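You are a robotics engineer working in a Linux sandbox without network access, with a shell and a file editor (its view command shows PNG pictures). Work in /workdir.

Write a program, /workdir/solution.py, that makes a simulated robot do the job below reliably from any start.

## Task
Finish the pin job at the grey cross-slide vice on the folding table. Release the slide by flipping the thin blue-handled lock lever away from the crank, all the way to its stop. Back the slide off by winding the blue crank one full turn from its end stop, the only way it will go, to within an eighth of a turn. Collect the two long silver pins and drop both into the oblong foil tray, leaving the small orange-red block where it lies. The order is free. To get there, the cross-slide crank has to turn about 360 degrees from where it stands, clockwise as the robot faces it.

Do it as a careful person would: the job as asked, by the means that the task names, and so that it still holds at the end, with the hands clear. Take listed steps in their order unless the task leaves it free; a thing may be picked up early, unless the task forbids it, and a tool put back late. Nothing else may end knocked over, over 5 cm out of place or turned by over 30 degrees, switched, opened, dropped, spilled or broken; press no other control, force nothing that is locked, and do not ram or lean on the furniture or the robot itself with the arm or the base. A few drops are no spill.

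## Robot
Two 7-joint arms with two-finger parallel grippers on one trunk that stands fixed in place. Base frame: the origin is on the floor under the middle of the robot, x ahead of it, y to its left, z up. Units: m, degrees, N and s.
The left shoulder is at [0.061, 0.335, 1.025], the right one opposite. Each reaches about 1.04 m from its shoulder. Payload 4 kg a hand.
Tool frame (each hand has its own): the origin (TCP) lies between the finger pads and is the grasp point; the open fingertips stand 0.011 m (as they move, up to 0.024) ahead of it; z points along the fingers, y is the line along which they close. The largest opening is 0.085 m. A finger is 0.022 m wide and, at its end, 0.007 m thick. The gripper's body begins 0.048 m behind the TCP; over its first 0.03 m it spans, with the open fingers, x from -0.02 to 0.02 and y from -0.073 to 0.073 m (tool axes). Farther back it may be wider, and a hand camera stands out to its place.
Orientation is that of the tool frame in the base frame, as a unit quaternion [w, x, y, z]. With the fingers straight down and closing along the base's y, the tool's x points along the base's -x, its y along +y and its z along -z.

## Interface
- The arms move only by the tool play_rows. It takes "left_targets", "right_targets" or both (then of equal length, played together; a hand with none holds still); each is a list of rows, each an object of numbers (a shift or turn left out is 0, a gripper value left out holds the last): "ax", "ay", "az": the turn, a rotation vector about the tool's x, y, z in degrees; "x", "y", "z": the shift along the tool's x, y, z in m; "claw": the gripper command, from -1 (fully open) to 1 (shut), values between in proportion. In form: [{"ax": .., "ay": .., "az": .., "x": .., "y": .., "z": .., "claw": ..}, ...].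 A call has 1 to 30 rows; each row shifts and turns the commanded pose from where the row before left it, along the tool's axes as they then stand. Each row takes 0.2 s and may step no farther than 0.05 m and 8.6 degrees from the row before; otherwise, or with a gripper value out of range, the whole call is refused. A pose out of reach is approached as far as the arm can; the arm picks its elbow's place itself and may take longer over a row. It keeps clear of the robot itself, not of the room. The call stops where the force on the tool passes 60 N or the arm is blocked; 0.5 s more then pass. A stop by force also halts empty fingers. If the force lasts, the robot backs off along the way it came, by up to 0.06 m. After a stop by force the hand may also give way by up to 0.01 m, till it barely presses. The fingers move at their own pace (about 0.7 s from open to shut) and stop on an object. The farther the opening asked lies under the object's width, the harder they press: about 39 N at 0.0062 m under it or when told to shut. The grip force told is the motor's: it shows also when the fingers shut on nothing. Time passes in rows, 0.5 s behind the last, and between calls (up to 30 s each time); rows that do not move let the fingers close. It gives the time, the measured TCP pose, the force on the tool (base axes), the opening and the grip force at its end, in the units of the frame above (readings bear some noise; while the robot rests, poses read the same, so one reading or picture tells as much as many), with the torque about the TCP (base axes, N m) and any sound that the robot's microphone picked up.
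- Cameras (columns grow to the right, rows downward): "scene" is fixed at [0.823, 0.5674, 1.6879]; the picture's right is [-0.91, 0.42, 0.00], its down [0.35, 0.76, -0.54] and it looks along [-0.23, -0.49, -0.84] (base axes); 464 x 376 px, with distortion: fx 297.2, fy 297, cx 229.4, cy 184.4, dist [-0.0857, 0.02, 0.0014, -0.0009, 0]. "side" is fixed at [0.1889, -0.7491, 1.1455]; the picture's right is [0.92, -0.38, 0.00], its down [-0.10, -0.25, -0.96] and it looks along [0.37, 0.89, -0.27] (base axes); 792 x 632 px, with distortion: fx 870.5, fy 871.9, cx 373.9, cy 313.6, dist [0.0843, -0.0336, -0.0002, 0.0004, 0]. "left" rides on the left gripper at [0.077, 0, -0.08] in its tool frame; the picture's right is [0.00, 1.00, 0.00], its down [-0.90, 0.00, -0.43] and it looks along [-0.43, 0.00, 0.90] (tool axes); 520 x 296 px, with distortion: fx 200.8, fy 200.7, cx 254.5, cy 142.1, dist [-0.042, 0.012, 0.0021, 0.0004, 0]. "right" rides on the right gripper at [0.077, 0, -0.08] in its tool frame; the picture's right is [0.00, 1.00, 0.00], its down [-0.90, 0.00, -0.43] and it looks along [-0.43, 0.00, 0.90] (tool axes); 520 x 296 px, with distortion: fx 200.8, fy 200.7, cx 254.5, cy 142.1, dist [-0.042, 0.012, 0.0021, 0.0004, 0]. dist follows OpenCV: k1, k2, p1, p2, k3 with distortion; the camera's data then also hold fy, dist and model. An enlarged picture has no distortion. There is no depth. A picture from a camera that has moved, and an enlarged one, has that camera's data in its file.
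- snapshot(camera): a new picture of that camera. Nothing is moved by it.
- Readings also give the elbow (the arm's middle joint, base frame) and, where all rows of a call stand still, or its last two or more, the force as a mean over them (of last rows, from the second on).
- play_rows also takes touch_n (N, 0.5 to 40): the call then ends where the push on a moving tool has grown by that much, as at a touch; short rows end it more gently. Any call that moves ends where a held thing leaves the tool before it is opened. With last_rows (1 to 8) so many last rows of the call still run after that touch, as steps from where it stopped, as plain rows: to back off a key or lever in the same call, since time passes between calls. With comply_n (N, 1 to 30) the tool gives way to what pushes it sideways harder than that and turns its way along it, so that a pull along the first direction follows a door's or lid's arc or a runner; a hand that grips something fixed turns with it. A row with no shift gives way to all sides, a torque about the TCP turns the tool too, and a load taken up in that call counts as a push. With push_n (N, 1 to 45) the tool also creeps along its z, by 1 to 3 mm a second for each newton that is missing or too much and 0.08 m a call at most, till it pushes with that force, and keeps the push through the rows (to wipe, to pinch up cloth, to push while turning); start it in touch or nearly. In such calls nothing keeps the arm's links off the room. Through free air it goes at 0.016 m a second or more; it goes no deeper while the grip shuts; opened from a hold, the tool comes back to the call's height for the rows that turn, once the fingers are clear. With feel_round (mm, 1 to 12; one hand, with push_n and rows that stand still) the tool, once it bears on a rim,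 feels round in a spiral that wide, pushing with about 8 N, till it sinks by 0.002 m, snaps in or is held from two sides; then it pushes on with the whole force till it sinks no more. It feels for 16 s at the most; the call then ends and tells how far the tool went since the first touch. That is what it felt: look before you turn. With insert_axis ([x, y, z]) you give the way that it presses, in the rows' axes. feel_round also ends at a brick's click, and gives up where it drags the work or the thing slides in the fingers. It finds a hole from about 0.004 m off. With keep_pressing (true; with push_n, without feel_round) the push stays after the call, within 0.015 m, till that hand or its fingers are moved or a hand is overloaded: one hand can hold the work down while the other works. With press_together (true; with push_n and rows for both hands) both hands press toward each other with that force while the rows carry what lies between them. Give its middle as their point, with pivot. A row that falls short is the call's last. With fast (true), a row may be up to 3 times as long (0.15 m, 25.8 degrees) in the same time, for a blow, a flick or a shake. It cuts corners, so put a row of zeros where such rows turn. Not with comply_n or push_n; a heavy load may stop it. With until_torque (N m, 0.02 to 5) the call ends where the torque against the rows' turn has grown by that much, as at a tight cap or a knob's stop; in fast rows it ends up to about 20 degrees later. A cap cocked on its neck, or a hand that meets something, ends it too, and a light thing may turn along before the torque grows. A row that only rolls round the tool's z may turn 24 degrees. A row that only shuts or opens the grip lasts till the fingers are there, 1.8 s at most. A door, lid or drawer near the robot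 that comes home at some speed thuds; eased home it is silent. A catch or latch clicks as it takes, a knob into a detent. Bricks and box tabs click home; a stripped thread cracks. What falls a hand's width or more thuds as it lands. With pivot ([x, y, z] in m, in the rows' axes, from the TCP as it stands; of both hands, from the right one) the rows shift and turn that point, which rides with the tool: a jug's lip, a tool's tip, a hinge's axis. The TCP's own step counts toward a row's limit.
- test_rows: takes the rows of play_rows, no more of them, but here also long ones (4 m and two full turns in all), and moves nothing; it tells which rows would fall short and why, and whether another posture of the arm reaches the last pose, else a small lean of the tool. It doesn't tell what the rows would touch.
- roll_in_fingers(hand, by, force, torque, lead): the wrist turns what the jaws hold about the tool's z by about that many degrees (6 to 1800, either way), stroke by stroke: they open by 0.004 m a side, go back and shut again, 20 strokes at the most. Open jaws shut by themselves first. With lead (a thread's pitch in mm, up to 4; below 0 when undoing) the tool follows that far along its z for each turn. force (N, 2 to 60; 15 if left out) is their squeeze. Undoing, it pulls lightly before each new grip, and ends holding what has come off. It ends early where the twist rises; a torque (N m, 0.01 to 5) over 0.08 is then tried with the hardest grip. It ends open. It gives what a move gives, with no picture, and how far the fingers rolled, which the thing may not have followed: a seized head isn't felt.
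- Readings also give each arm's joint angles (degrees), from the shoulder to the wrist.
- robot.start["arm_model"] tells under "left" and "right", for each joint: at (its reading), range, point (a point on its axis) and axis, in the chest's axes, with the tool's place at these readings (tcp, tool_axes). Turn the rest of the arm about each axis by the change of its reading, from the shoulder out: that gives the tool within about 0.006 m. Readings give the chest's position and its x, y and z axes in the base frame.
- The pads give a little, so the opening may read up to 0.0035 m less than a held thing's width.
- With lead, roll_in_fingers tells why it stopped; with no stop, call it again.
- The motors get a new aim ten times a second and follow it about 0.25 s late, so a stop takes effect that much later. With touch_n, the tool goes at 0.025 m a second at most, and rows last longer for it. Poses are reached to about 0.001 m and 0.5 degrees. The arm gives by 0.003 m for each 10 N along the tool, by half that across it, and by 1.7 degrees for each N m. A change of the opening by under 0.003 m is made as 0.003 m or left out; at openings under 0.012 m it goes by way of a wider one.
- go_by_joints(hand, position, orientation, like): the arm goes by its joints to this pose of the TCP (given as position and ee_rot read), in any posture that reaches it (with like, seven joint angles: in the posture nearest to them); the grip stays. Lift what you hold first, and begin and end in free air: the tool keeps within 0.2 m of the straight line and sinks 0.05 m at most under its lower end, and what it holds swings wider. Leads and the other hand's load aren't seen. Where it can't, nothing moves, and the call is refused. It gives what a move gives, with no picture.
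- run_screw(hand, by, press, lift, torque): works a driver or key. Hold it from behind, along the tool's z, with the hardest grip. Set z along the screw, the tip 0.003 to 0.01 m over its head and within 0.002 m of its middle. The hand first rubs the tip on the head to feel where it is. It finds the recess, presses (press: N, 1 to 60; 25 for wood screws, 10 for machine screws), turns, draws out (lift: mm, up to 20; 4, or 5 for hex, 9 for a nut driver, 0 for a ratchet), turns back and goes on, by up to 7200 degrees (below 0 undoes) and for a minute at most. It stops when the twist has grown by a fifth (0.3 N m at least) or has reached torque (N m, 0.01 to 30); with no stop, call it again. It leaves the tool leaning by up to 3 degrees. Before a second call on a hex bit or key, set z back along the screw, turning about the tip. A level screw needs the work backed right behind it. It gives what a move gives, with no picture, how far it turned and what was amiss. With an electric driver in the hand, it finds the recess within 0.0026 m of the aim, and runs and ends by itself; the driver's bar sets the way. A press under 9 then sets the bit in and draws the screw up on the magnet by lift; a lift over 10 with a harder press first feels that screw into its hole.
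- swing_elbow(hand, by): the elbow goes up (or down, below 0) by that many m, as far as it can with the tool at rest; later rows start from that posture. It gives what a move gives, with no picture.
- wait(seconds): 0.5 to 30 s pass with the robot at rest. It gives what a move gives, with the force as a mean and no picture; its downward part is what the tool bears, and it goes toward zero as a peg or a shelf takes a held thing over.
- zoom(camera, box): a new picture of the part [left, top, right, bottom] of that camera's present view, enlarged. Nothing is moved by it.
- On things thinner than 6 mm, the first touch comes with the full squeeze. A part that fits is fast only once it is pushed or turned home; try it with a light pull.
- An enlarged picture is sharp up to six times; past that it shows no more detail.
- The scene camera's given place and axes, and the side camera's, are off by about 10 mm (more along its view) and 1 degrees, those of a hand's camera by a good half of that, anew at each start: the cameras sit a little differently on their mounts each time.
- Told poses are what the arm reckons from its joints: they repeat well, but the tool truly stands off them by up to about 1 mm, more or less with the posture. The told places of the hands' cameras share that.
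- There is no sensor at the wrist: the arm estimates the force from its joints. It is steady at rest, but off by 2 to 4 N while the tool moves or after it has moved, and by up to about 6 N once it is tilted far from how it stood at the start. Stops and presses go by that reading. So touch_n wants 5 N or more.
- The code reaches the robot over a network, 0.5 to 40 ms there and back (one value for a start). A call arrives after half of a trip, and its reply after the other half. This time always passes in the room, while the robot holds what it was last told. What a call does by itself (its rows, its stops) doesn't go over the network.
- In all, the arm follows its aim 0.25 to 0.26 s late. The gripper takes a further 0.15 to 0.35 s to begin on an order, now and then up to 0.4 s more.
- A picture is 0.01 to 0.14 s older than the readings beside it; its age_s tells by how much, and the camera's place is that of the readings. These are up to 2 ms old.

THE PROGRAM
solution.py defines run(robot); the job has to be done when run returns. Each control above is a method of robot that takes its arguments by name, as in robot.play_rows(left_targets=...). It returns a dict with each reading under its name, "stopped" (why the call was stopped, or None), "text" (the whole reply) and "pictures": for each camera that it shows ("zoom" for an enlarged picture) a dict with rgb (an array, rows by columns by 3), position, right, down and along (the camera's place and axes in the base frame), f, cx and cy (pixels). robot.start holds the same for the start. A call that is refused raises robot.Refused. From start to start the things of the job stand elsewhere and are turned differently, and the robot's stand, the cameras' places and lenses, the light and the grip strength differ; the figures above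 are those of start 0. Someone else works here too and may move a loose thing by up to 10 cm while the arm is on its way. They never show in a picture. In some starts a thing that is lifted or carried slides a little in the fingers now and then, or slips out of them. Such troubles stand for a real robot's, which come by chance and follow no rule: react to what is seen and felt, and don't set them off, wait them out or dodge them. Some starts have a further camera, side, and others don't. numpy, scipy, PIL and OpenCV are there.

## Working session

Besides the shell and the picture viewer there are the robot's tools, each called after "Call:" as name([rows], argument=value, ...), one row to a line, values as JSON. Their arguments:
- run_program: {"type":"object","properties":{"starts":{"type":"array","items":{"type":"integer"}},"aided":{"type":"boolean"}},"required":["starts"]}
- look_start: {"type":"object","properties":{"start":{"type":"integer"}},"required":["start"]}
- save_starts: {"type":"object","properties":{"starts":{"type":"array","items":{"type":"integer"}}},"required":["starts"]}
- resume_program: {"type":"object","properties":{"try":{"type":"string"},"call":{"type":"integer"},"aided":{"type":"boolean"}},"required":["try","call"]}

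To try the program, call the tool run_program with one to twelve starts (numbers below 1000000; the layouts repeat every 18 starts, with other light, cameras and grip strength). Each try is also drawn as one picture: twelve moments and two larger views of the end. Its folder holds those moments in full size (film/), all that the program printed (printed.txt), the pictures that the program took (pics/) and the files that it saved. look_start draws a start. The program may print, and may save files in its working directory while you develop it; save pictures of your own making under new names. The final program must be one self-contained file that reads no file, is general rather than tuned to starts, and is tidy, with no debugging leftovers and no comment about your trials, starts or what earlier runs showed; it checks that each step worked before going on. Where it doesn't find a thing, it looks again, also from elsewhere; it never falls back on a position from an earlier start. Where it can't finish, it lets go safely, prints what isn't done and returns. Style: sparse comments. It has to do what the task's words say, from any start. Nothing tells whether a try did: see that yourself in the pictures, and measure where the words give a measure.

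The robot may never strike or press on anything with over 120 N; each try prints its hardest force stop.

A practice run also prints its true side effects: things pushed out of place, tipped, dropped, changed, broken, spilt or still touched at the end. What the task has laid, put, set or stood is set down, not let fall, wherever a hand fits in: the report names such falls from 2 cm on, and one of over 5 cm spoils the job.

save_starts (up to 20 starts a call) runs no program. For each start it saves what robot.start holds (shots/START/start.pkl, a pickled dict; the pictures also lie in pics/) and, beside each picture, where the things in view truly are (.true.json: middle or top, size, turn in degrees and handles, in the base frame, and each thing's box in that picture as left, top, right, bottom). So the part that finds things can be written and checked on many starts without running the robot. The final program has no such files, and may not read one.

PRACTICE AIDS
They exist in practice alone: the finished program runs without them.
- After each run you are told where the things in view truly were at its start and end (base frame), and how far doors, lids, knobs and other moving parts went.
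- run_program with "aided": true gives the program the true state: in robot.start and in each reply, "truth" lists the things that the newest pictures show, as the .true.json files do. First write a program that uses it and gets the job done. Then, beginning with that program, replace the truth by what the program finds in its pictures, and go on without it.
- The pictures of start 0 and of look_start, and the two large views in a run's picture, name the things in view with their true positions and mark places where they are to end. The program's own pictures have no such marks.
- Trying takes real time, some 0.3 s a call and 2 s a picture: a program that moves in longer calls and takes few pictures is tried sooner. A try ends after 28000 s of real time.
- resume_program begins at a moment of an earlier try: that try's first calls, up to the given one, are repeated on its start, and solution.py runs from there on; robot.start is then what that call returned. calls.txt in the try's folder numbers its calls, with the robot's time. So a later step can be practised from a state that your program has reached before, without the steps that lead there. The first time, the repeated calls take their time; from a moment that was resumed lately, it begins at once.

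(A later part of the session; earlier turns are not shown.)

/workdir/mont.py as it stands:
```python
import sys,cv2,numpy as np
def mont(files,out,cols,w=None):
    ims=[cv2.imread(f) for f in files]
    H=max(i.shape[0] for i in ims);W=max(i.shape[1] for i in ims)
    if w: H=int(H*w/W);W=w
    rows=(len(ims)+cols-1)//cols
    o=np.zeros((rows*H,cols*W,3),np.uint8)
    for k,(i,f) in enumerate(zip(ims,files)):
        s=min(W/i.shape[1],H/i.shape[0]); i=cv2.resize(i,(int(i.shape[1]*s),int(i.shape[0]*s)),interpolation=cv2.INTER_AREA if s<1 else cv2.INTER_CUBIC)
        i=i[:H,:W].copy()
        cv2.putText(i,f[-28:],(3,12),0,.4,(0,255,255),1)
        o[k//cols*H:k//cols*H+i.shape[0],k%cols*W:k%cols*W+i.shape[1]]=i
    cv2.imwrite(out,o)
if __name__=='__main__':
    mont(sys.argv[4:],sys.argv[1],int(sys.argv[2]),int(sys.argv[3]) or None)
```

View /workdir/m1.png

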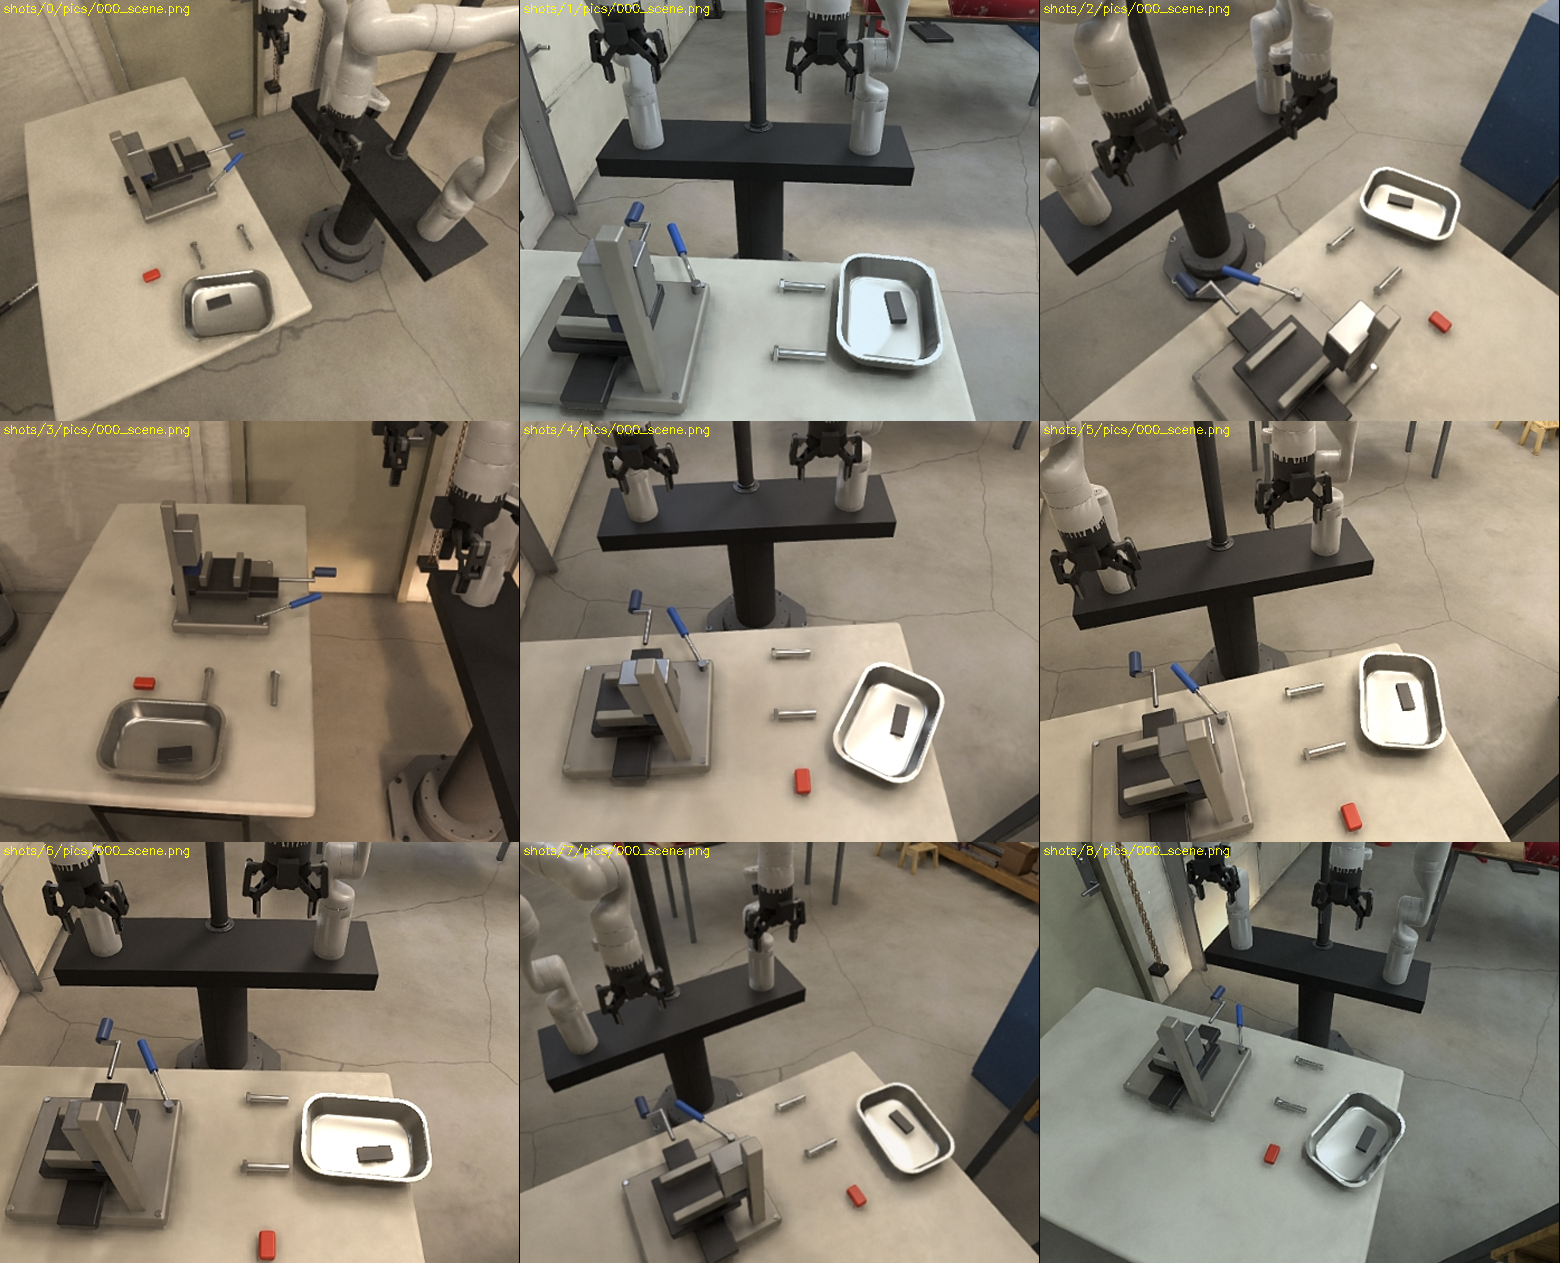

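View /workdir/m2.png

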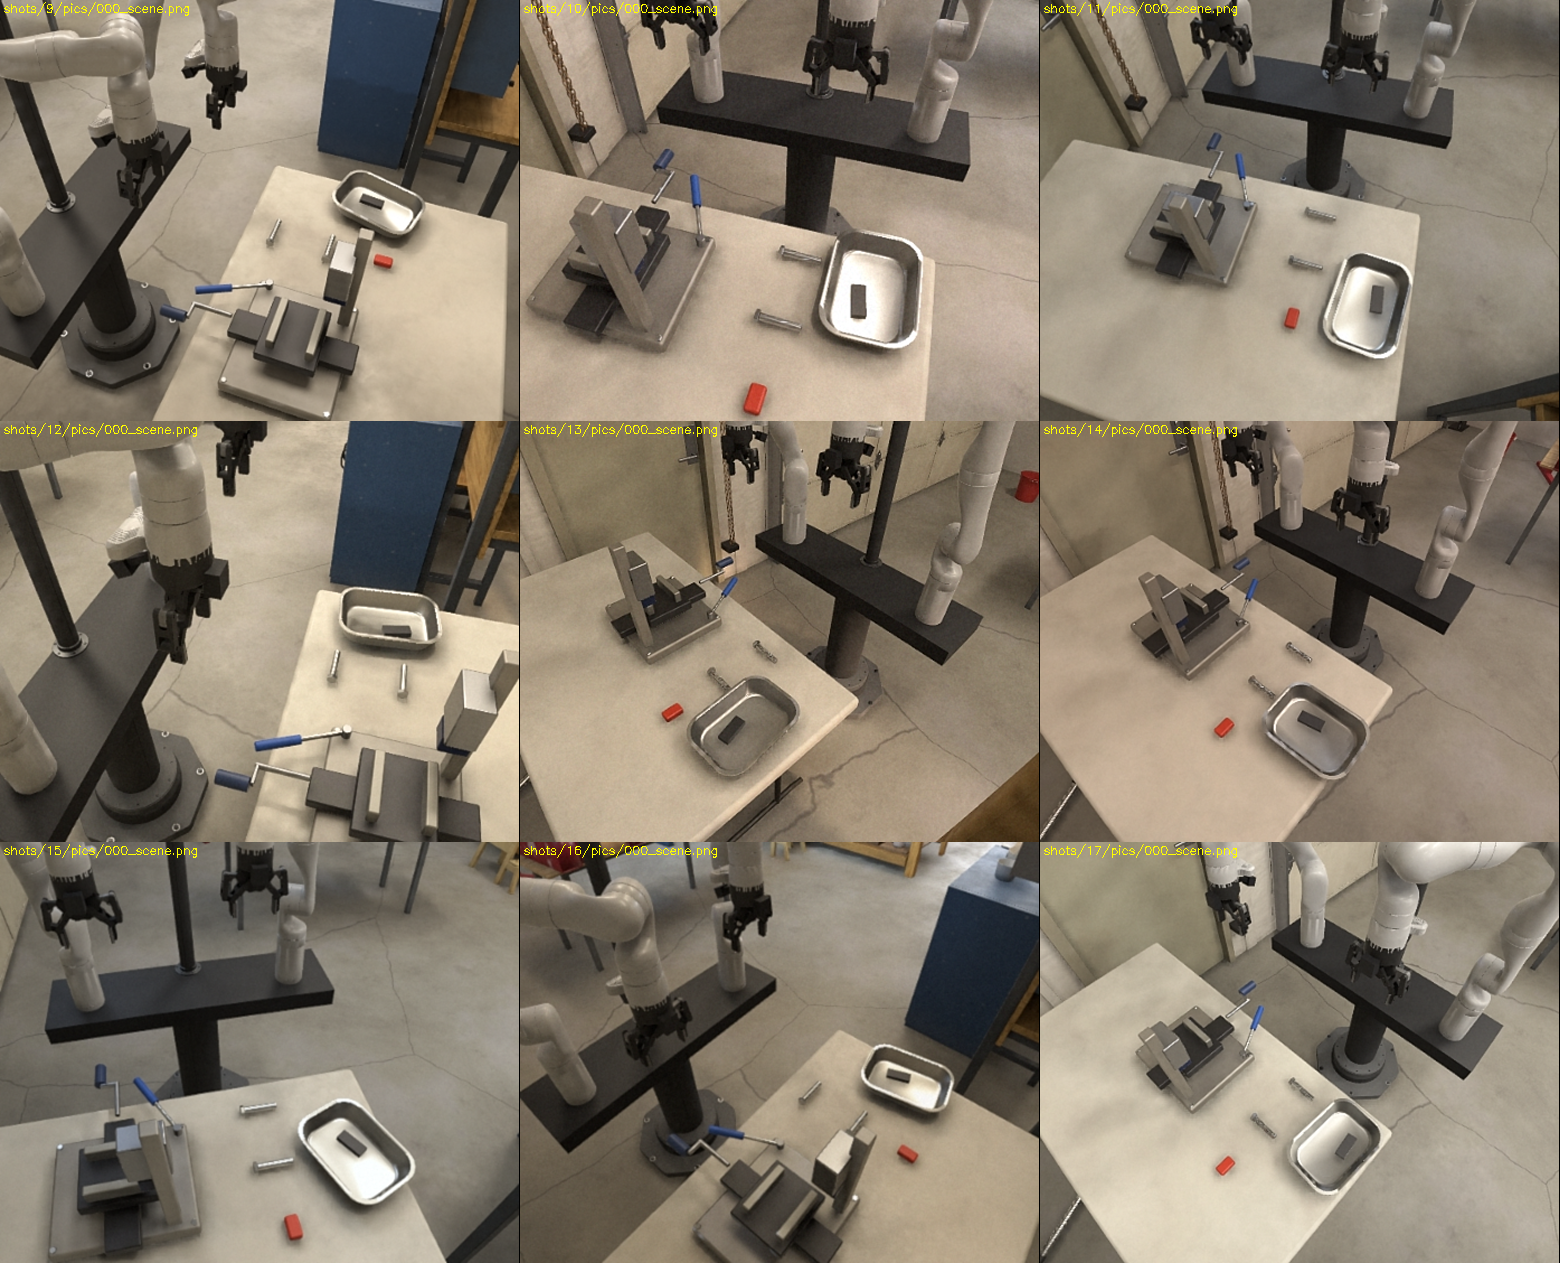

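```bash
cd /workdir; python3 mont.py m1.png 3 520 shots/{0..11}/pics/000_right.png; python3 mont.py m2.png 3 520 shots/{0..11}/pics/000_left.png; python3 mont.py m3.png 3 520 shots/{1..6}/pics/000_side.png
```

```text
(no output)
```

View /workdir/m1.png

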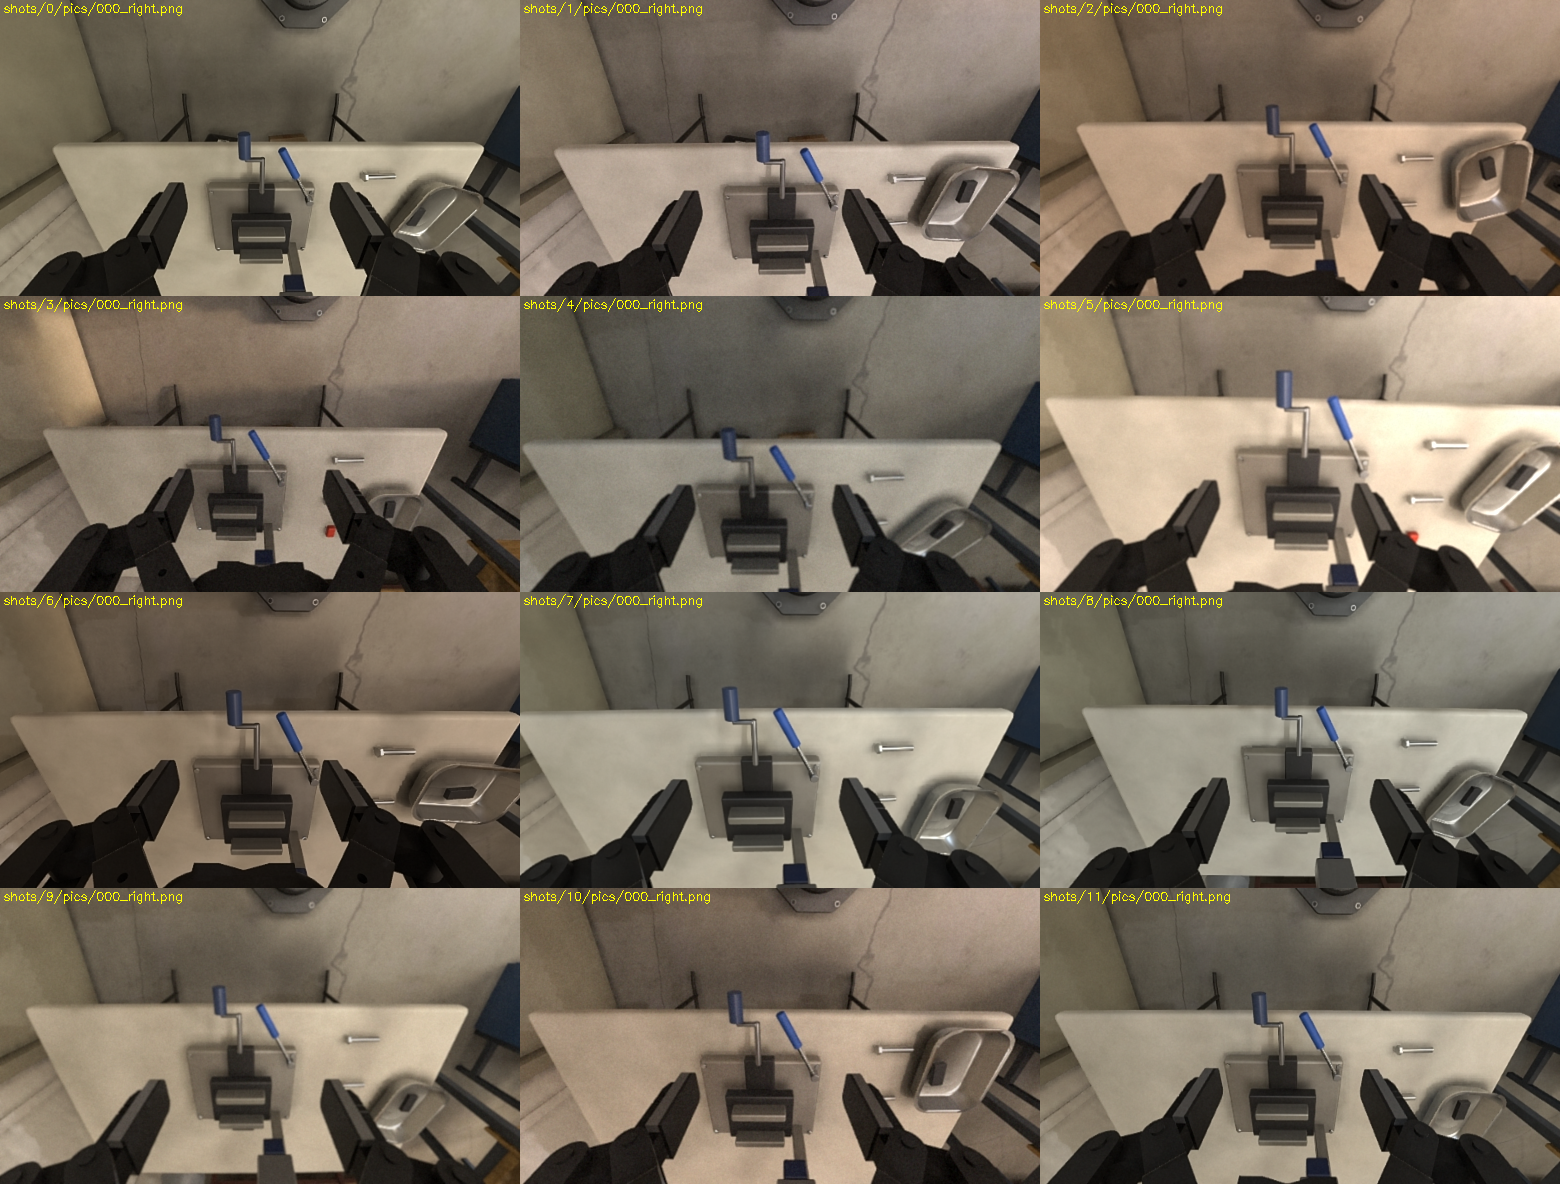

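View /workdir/m3.png

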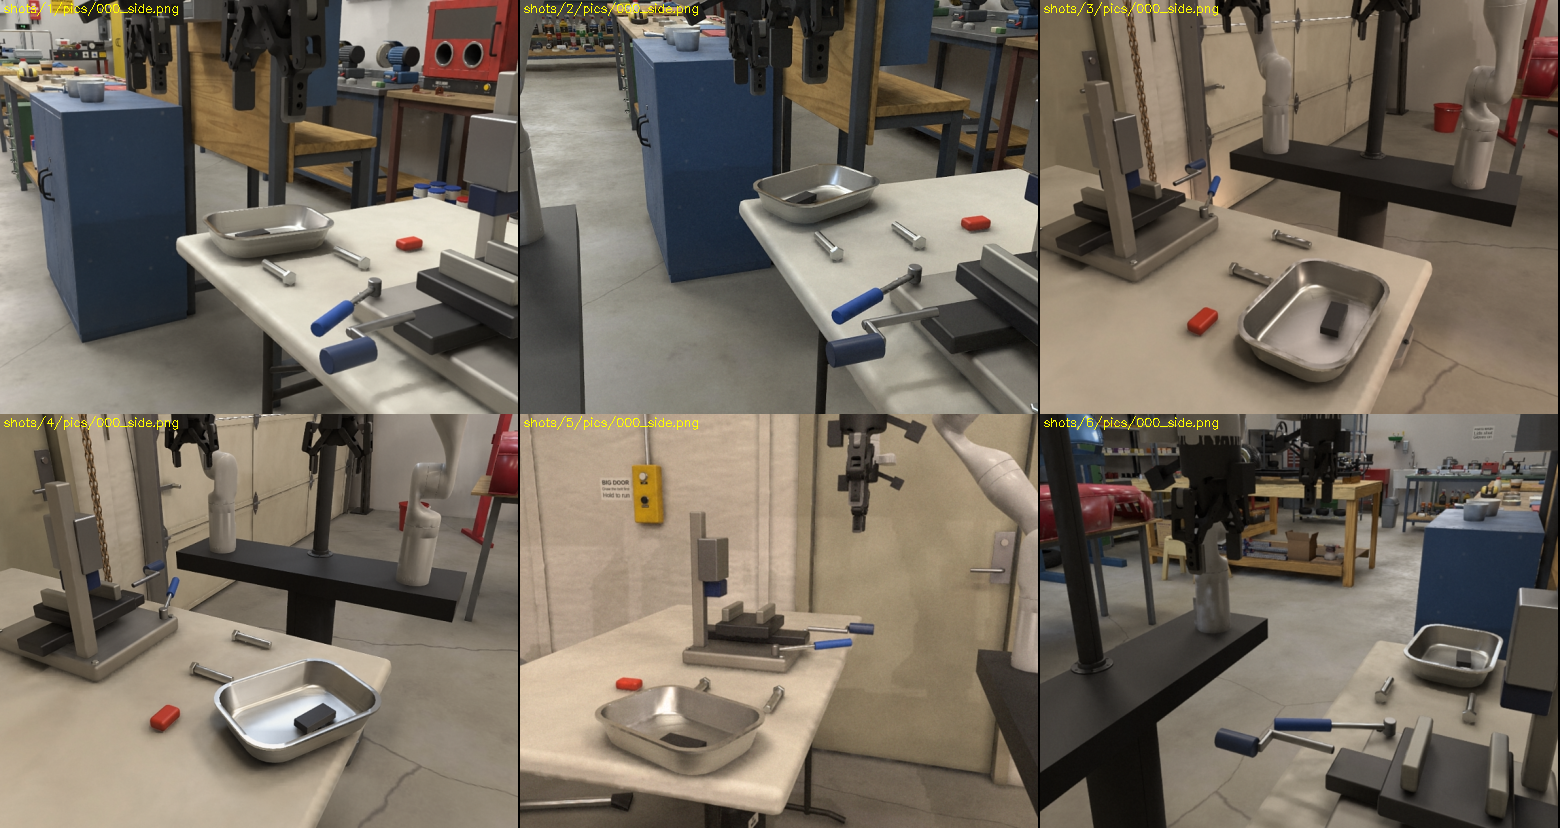

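```bash
cd /workdir; mkdir -p dev; cat > dev/lib0.py <<'E'
import numpy as np, cv2, pickle, time
from scipy.spatial.transform import Rotation as Rot

def down(yaw=0.0, pitch=0.0):
    """fingers down; yaw 0: closing along base y, camera on the robot's side"""
    return (Rot.from_euler('z', yaw, degrees=True) * Rot.from_euler('y', 180 + pitch, degrees=True)).as_matrix()

class Bot:
    def __init__(s, robot):
        s.r = robot; s.last = robot.start; s.n = 0; s.log=[]
    def pos(s, h): return np.array(s.last[h + '_position'], float)
    def rot(s, h):
        w, x, y, z = s.last[h + '_ee_rot']; return Rot.from_quat([x, y, z, w]).as_matrix()
    def force(s, h): return np.array(s.last[h + '_force'], float)
    def rows(s, h, path, step=0.045, turn=8.0, claw=None, start=None):
        p, R = start or (s.pos(h), s.rot(h)); out = []
        for q, Q in path:
            q = np.array(q, float); Q = R if Q is None else Q
            v = Rot.from_matrix(R.T @ Q).as_rotvec(degrees=True)
            n = max(1, int(np.ceil(max(np.linalg.norm(q - p) / step, np.linalg.norm(v) / turn))))
            d = (q - p) / n; dR = Rot.from_rotvec(v / n, degrees=True).as_matrix()
            for i in range(n):
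                t = R.T @ d
                row = dict(x=t[0], y=t[1], z=t[2], ax=v[0] / n, ay=v[1] / n, az=v[2] / n)
                row = {k: float(x) for k, x in row.items()}
                if claw is not None: row['claw'] = float(claw)
                out.append(row); R = R @ dR
            p = q
        return out
    def play(s, h, rows, **kw):
        for i in range(0, len(rows), 30):
            s.last = s.r.play_rows(**{h + '_targets': rows[i:i + 30]}, **kw)
            if s.last['stopped']: break
        return s.last
    def move(s, h, p, R=None, step=0.045, claw=None, **kw):
        return s.play(h, s.rows(h, [(p, R)], step, claw=claw), **kw)
    def grip(s, h, c): return s.play(h, [dict(claw=float(c))])
    def say(s, h, tag=''):
        l = s.last
        tr = [(t['name'][12:], t['now']) for t in l.get('truth', []) if 'now' in t] if isinstance(l.get('truth'), list) else l.get('truth')
        print(tag, 't', l['clock'], l[h + '_position'], l[h + '_ee_rot'], 'F', l[h + '_force'], 'T', l[h + '_ft_torque'], 'w', l[h + '_gripper_width'], l[h + '_gripper_force'], 'J', l[h + '_joint angles'], 'stop', l['stopped'], tr)
E
cat > dev/e1.py <<'E'
def run(robot):
    b = Bot(robot)
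    print(robot.start.get('truth'))
    print([m for m in dir(robot) if not m.startswith('_')])
    t0=time.time()
    r = b.move('right', [0.55, -0.22, 1.0], down(0)); print(r['text']); print(r.keys(), r['pictures'].keys(), time.time()-t0)
    r = robot.snapshot(camera='right'); print(r['text']); print(r.keys(), r['pictures'].keys(), time.time()-t0)
    for box in ([0,0,520,296],[130,20,390,168],[200,50,330,180]):
        r = robot.zoom(camera='right', box=box); print(r['text'], time.time()-t0); print({k:(v if k!='rgb' else v.shape) for k,v in r['pictures']['zoom'].items()})
    r = b.move('left', [0.72, 0.18, 1.05], down(0, 20)); b.say('left')
    r = robot.zoom(camera='left', box=[0,0,520,296])
    r = robot.zoom(camera='scene', box=[80,90,280,320])
    r = robot.zoom(camera='side', box=[400,380,700,600])
E
cat dev/lib0.py dev/e1.py > solution.py
```

```text
(no output)
```

Call:
run_program(starts=[0], aided=true)

```text
start 0: the program ran to its end; ended at 4 s after 9 calls; force stops 0; side effects: none; picture: runs/002_start0/film.png
truly, at the start (base frame, m): cross-slide lock lever middle [0.602, -0.149, 0.8], turned to 50.0 degrees (shut 0.0, open 50.0); cross-slide crank middle [0.53, -0.263, 0.82], turned to 0.0 degrees (shut 0.0, open 2160.0); pedal pivot pin middle [0.64, 0.099, 0.755], turned 180.0 degrees; foil pan middle [0.777, 0.286, 0.77], turned 163.0 degrees; pedal pivot pin middle [0.8, 0.096, 0.755], turned 180.0 degrees
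truly, at the end (base frame, m): cross-slide lock lever middle [0.602, -0.149, 0.8], turned to 50.0 degrees (shut 0.0, open 50.0); cross-slide crank middle [0.53, -0.263, 0.82], turned to 0.0 degrees (shut 0.0, open 2160.0); pedal pivot pin middle [0.64, 0.099, 0.755], turned 180.0 degrees; foil pan middle [0.777, 0.286, 0.77], turned 163.0 degrees; pedal pivot pin middle [0.8, 0.096, 0.755], turned 180.0 degrees; vice slide middle [0.791, -0.233, 0.827], slid to 0.0 (shut 0.0, open 0.03); steel offcut middle [0.795, 0.259, 0.756], turned 173.0 degrees
truly, parts that move: cross-slide lock lever turns from 0 (shut) to 50 (open) degrees: 50 at the start, 50 to 50 on the way, 50 at the end; cross-slide crank turns from 0 (shut) to 2160 (open) degrees: 0 at the start, 0 to 0 on the way, 0 at the end; vice slide slides from 0 (shut) to 30 (open) mm: 0 at the start, 0 to 0 on the way, 0 at the end
t: [0.0, 0.001, 1.0, 0.0]
left_force: [0.5, 0.1, -0.2]
left_ft_torque: [-0.09, 0.11, 0.14]
left_gripper_width: 0.0852
left_gripper_force: 0.0
left_joint angles: [6.8, 14.6, -24.2, 77.6, 5.9, 89.0, 149.7]
left_elbow: [0.1641, 0.324, 1.433]
right_position: [0.5494, -0.2198, 0.9994]
right_ee_rot: [-0.001, 0.001, 1.0, 0.0]
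right_force: [-1.0, 0.9, -0.7]
right_ft_torque: [-0.18, -0.39, 0.24]
right_gripper_width: 0.0852
right_gripper_force: 0.0
right_joint angles: [-20.9, 44.6, -68.8, 76.1, 41.0, 85.7, 135.6]
right_elbow: [0.329, -0.443, 1.3281]
right joints allow a turn about the tool's z of: [350.0, -50.0]
chest position: [-0.0001, -0.0002, 1.0246]
chest axes: [[1.0, 0.0001, 0.0], [-0.0001, 1.0, 0.0], [0.0, 0.0, 1.0]]
dict_keys(['stopped', 'text', 'clock', 'left_position', 'left_ee_rot', 'left_force', 'left_ft_torque', 'left_gripper_width', 'left_gripper_force', 'left_joint angles', 'left_elbow', 'right_position', 'right_ee_rot', 'right_force', 'right_ft_torque', 'right_gripper_width', 'right_gripper_force', 'right_joint angles', 'right_elbow', "right joints allow a turn about the tool's z of", 'chest position', 'chest axes', 'truth', 'pictures']) dict_keys([]) 2.681288242340088
taken
dict_keys(['stopped', 'text', 'taken', 'truth', 'pictures']) dict_keys(['right']) 3.727294683456421
0.96 times; it has an f, cx and cy of its own 4.359446287155151
{'position': array([ 0.4728, -0.2203,  1.0797]), 'right': array([ 2.5e-03,  1.0e+00, -5.0e-04]), 'down': array([ 0.9027, -0.002 ,  0.4303]), 'along': array([ 0.4303, -0.0015, -0.9027]), 'f': 193.4, 'cx': 254.8, 'cy': 143.2, 'age_s': 0.04, 'rgb': (295, 520, 3)}
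1.94 times; it has an f, cx and cy of its own 5.029544115066528
{'position': array([ 0.4728, -0.2203,  1.0797]), 'right': array([ 2.5e-03,  1.0e+00, -5.0e-04]), 'down': array([ 0.9026, -0.002 ,  0.4304]), 'along': array([ 0.4304, -0.0015, -0.9026]), 'f': 389.0, 'cx': 248.9, 'cy': 244.7, 'age_s': 0.05, 'rgb': (295, 520, 3)}
2.24 times; it has an f, cx and cy of its own 5.650535821914673
{'position': array([ 0.4728, -0.2204,  1.0796]), 'right': array([ 2.5e-03,  1.0e+00, -5.0e-04]), 'down': array([ 0.9026, -0.0021,  0.4305]), 'along': array([ 0.4305, -0.0015, -0.9026]), 'f': 449.9, 'cx': 235.9, 'cy': 210.0, 'age_s': 0.037, 'rgb': (295, 520, 3)}
 t 3.7 [0.6062, 0.1728, 1.0779] [-0.098, -0.004, 0.995, -0.004] F [1.1, -1.5, -0.2] T [0.13, 0.11, 0.1] w 0.0852 0.0 J [11.8, 51.1, -12.7, 22.7, 6.1, 117.3, 161.2] stop None [('lock lever', 50.0), ('crank', 0.0), ('', 0.0)]
```

```bash
cd /workdir; ls runs/002_start0 runs/002_start0/*; head -c 2500 runs/002_start0/printed.txt; cat runs/002_start0/calls.txt | cut -c1-300; python3 mont.py m1.png 2 780 runs/002_start0/pics/00[1-9]*.png
```

```text
runs/002_start0/calls.txt
runs/002_start0/film.png
runs/002_start0/printed.txt
runs/002_start0/solution.py

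runs/002_start0:
calls.txt
film
film.png
pics
printed.txt
solution.py

runs/002_start0/film:
00_0s.png
01_0s.png
02_0s.png
03_0s.png
04_0s.png
05_0s.png
06_4s.png
07_4s.png
08_4s.png
09_4s.png
10_4s.png
11_4s.png

runs/002_start0/pics:
000_left.json
000_left.png
000_right.json
000_right.png
000_scene.json
000_scene.png
000_side.json
000_side.png
002_right.json
002_right.png
003_zoom.json
003_zoom.png
004_zoom.json
004_zoom.png
005_zoom.json
005_zoom.png
007_zoom.json
007_zoom.png
008_zoom.json
008_zoom.png
009_zoom.json
009_zoom.png
[{'name': 'cross-slide lock lever', 'centre': [0.602, -0.149, 0.8], 'handles': [[0.567, -0.167, 0.803]], 'moves': 'turns', 'axis': [0.0, 0.0, 1.0], 'pivot': [0.69, -0.103, 0.795], 'now': 50.0, 'shut_open': [0.0, 50.0]}, {'name': 'cross-slide crank', 'centre': [0.53, -0.263, 0.82], 'handles': [[0.51, -0.273, 0.82]], 'moves': 'turns', 'axis': [1.0, 0.0, 0.0], 'pivot': [0.59, -0.233, 0.82], 'now': 0.0, 'shut_open': [0.0, 2160.0]}, {'name': 'pedal pivot pin', 'centre': [0.64, 0.099, 0.755], 'size': [0.026, 0.023, 0.092], 'yaw': 180.0, 'tilt': 92, 'foot_top_z': [0.742, 0.768]}, {'name': 'foil pan', 'centre': [0.777, 0.286, 0.77], 'size': [0.24, 0.17, 0.05], 'yaw': 163.0, 'tilt': 0, 'foot_top_z': [0.745, 0.795]}, {'name': 'pedal pivot pin', 'centre': [0.8, 0.096, 0.755], 'size': [0.026, 0.023, 0.092], 'yaw': 180.0, 'tilt': 92, 'foot_top_z': [0.742, 0.768]}]
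['Refused', 'start']
clock: 1.7
left_position: [0.4314, 0.1593, 1.1183]
left_ee_rot: [0.0, 0.001, 1.0, 0.0]
left_force: [0.5, 0.1, -0.2]
left_ft_torque: [-0.09, 0.11, 0.14]
left_gripper_width: 0.0852
left_gripper_force: 0.0
left_joint angles: [6.8, 14.6, -24.2, 77.6, 5.9, 89.0, 149.7]
left_elbow: [0.1641, 0.324, 1.433]
right_position: [0.5494, -0.2198, 0.9994]
right_ee_rot: [-0.001, 0.001, 1.0, 0.0]
right_force: [-1.0, 0.9, -0.7]
right_ft_torque: [-0.18, -0.39, 0.24]
right_gripper_width: 0.0852
right_gripper_force: 0.0
right_joint angles: [-20.9, 44.6, -68.8, 76.1, 41.0, 85.7, 135.6]
right_elbow: [0.329, -0.443, 1.3281]
right joints allow a turn about the tool's z of: [350.0, -50.0]
chest position: [-0.0001, -0.0002, 1.0246]
chest axes: [[1.0, 0.0001, 0.0], [-0.0001, 1.0, 0.0], [0.0, 0.0, 1.0]]
dict_keys(['stopped', 'text', 'clock', 'left_position', 'left_ee_rot', 'left_force', 'left_ft_torque', 'left_gripper_width', 'left_gripper_force', 'left_joint angles', 'left_elbow', 'right_position', 'right_ee_rot', 'right_force', 'right_ft_torque', 'right_gripper_width', 'right_gripper_force', 'right_joint angles', 'right_elbow', "right joints allow a turn about the tool's z of", 'chest position', 'chest axes', 'truth', 'pictures']) dict_keys([]) 2.681288242340088
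taken
dict_keys(['stopped', 'text', 'taken', 'truth', 'pictures']) dict_keys(['right']) 3.727294683456421
0.96 times; it has an f, cx and cy of its own 4.359446287155151
{'position': array([ 0.4728, -0.2203,  1.0797]), 'right': array([ 2.5e-03,  1.0e+00, -5.0e-04]), 'down': array([ 0.9027, -0.002 ,  0.4303]), 'along': array([ 0.4303, -0.0015, -0.9027]), 'f':1 1.7 s play_rows
2 1.7 s snapshot
3 1.7 s zoom
4 1.7 s zoom
5 1.8 s zoom
6 3.7 s play_rows
7 3.8 s zoom
8 3.8 s zoom
9 3.8 s zoom
```

View /workdir/m1.png

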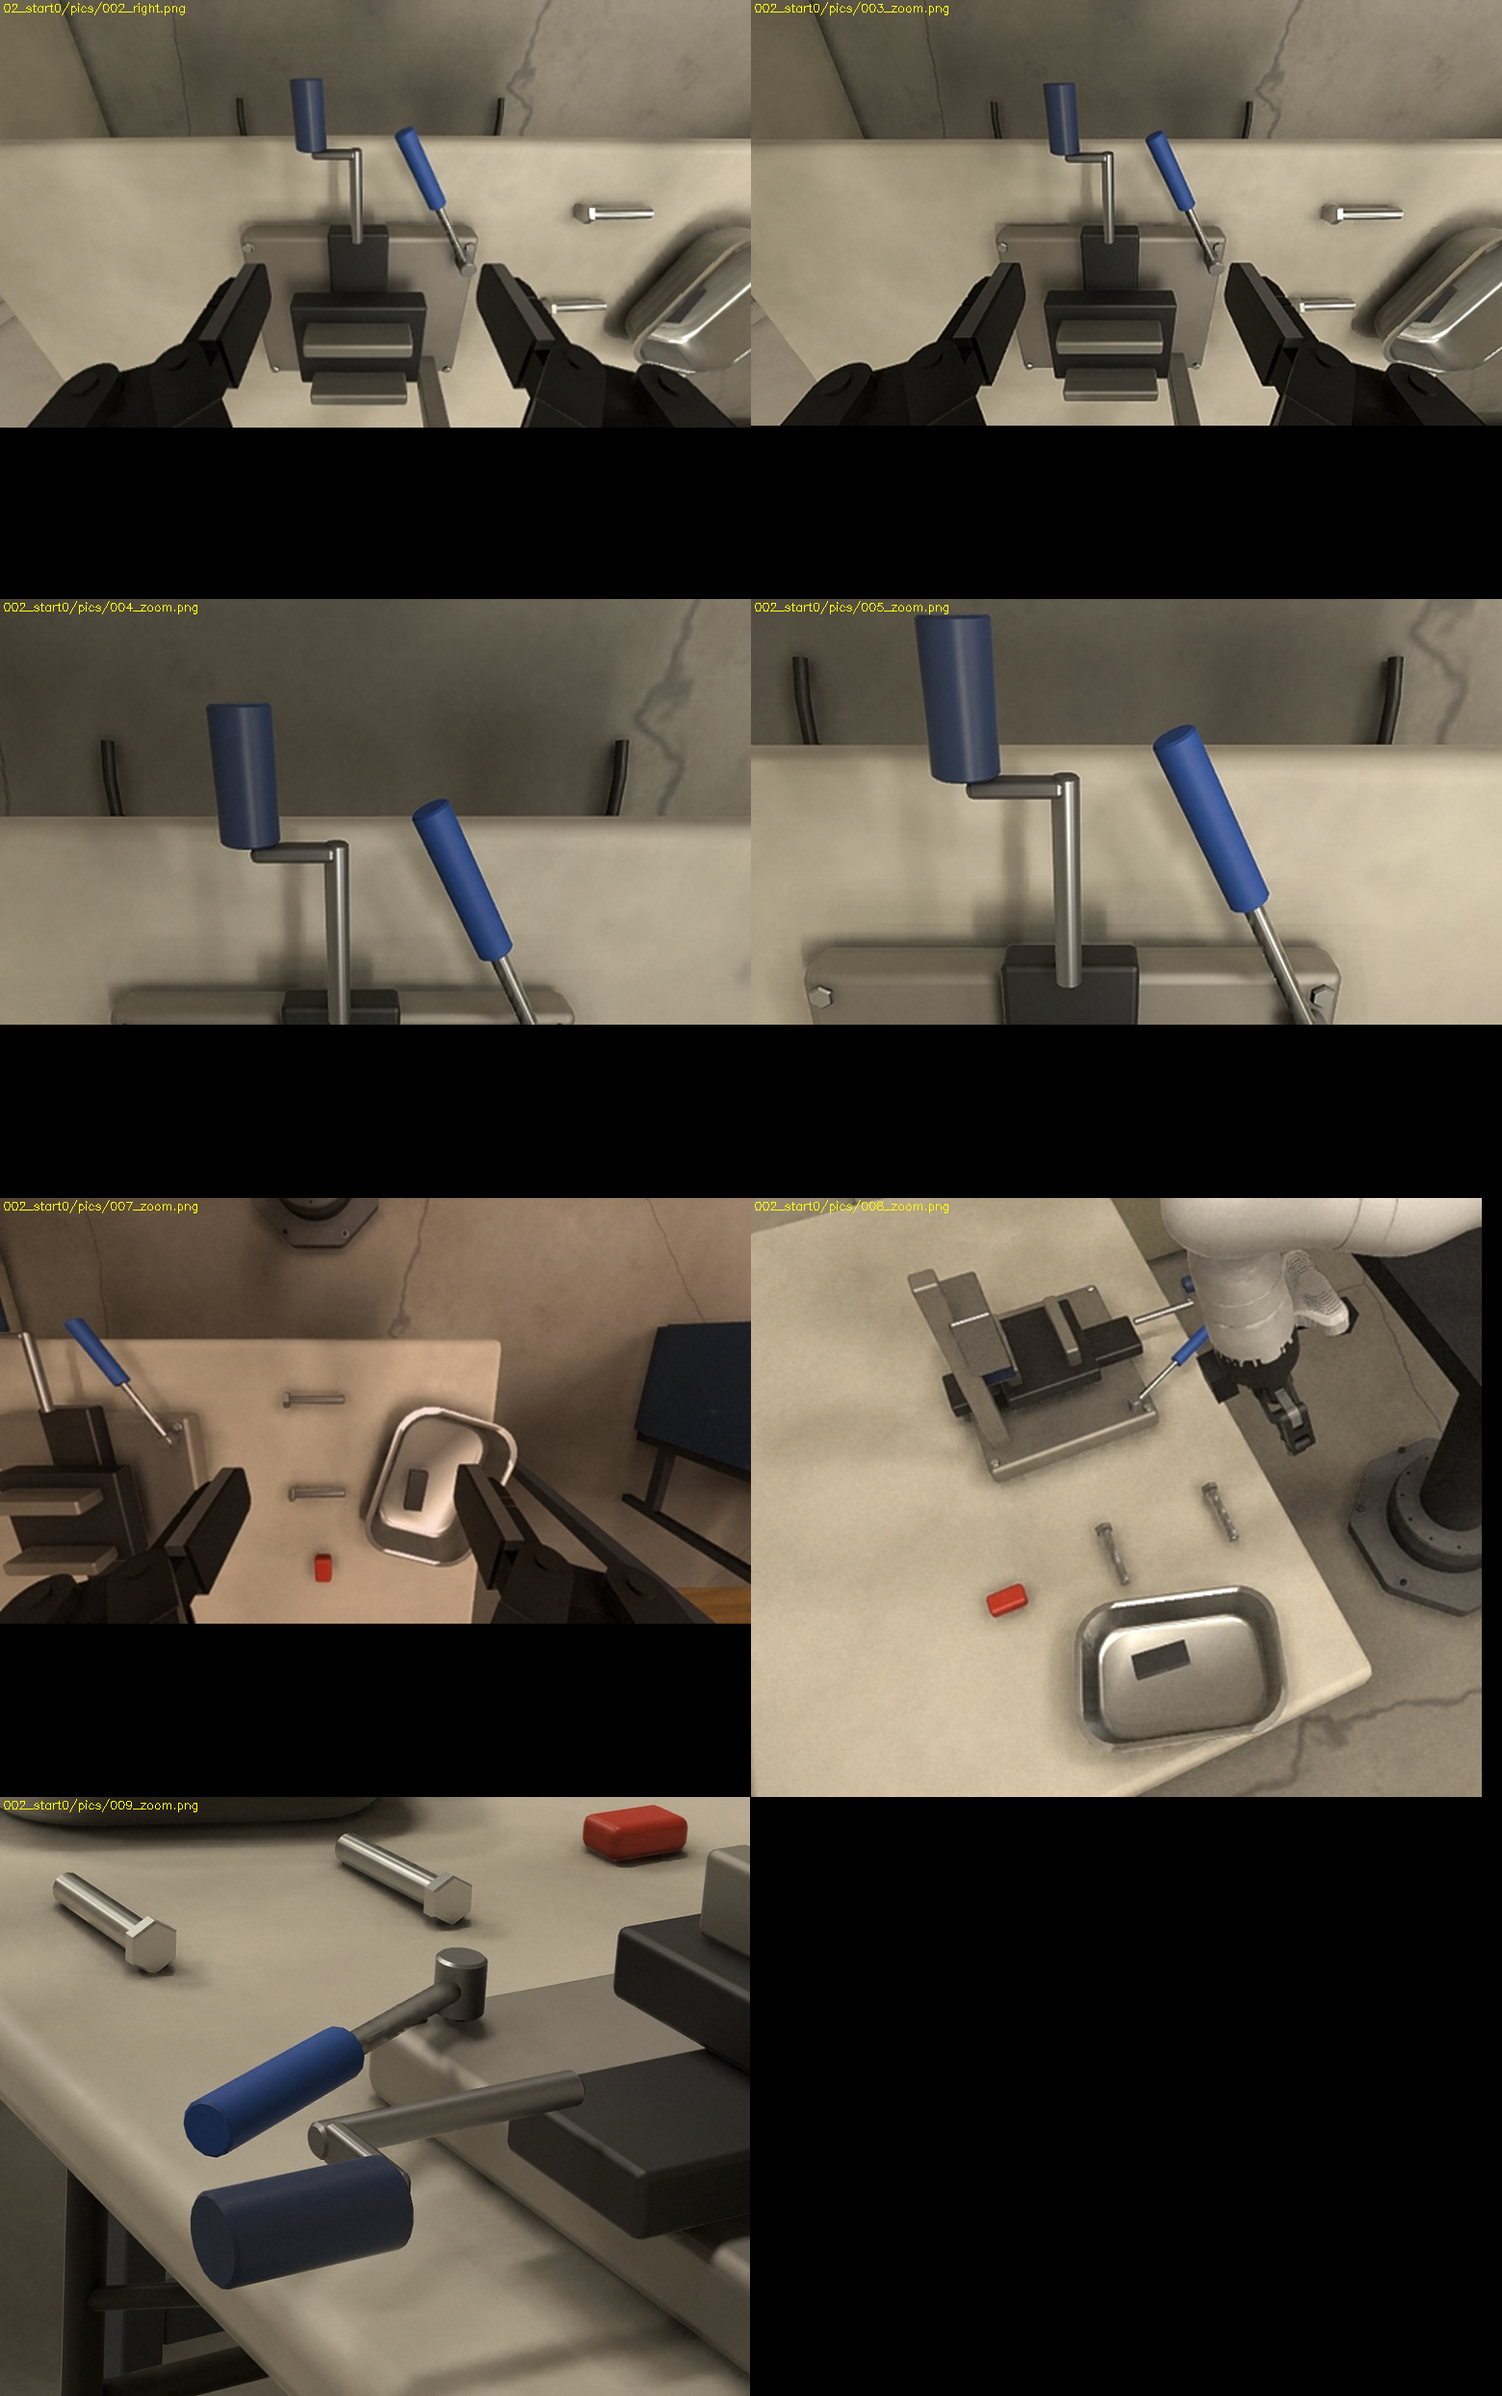

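```bash
cd /workdir; cat > dev/e2.py <<'E'
def cl(w): return 1 - 2 * w / 0.085
def run(robot):
    b = Bot(robot); h='right'
    T = {t['name']: t for t in robot.start['truth']}
    lv = T['cross-slide lock lever']; cr = T['cross-slide crank']
    pv = np.array(lv['pivot']); hd = np.array(lv['handles'][0]); d = hd - pv; r = np.hypot(*d[:2]); a0 = np.degrees(np.arctan2(-d[1], -d[0]))
    def at(a, z=0.0): return np.array([pv[0] - r * np.cos(np.radians(a)), pv[1] - r * np.sin(np.radians(a)), hd[2] + 0.005 + z]), down(a)
    b.move(h, *at(a0, 0.08), claw=cl(0.035)); b.say(h)
    robot.zoom(camera='right', box=[130,60,390,208])
    b.move(h, *at(a0), step=0.02, touch_n=10); b.say(h, 'down')
    for k in range(1, 16):
        b.move(h, *at(a0 - 4 * k), touch_n=20); robot.snapshot(camera='right') if 0 else None
        b.say(h, f'a{4*k}')
        if b.last['stopped']: print(b.last['text']); break
    s = robot.snapshot(camera='right'); print([(t['name'], t.get('now')) for t in s['truth']])
    b.move(h, *at(a0 - 50)); b.say(h)
    b.move(h, *at(a0 - 50, 0.1)); b.say(h)
    c = np.array(cr['handles'][0]); ax = np.array(cr['pivot']); ax[0] = c[0]
    b.move(h, c + [0, 0, 0.1], down(0), claw=cl(0.06)); b.say(h)
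    robot.zoom(camera='right', box=[130,60,390,208])
    b.move(h, c + [0, 0, 0.003], down(0), step=0.02, touch_n=10); b.say(h)
    b.grip(h, 1); b.say(h, 'grip')
    robot.zoom(camera='right', box=[130,100,390,248])
    p0 = b.pos(h)
    for k in range(1, 25):
        a = np.radians(15 * k)
        b.move(h, p0 + 0.04 * np.array([0, 1 - np.cos(a), -np.sin(a)]), down(0), step=0.006, touch_n=30); b.say(h, f'c{15*k}')
        if k % 6 == 0: s = robot.zoom(camera='right', box=[130,100,390,248]); print([(t['name'], t.get('now')) for t in s['truth']])
        if b.last['stopped']: print(b.last['text']); break
    b.grip(h, cl(0.06)); b.move(h, b.pos(h) + [0, 0, 0.1]); b.say(h)
    s = robot.snapshot(camera='right'); print([(t['name'], t.get('now')) for t in s['truth']])
E
cat dev/lib0.py dev/e2.py > solution.py
```

```text
(no output)
```

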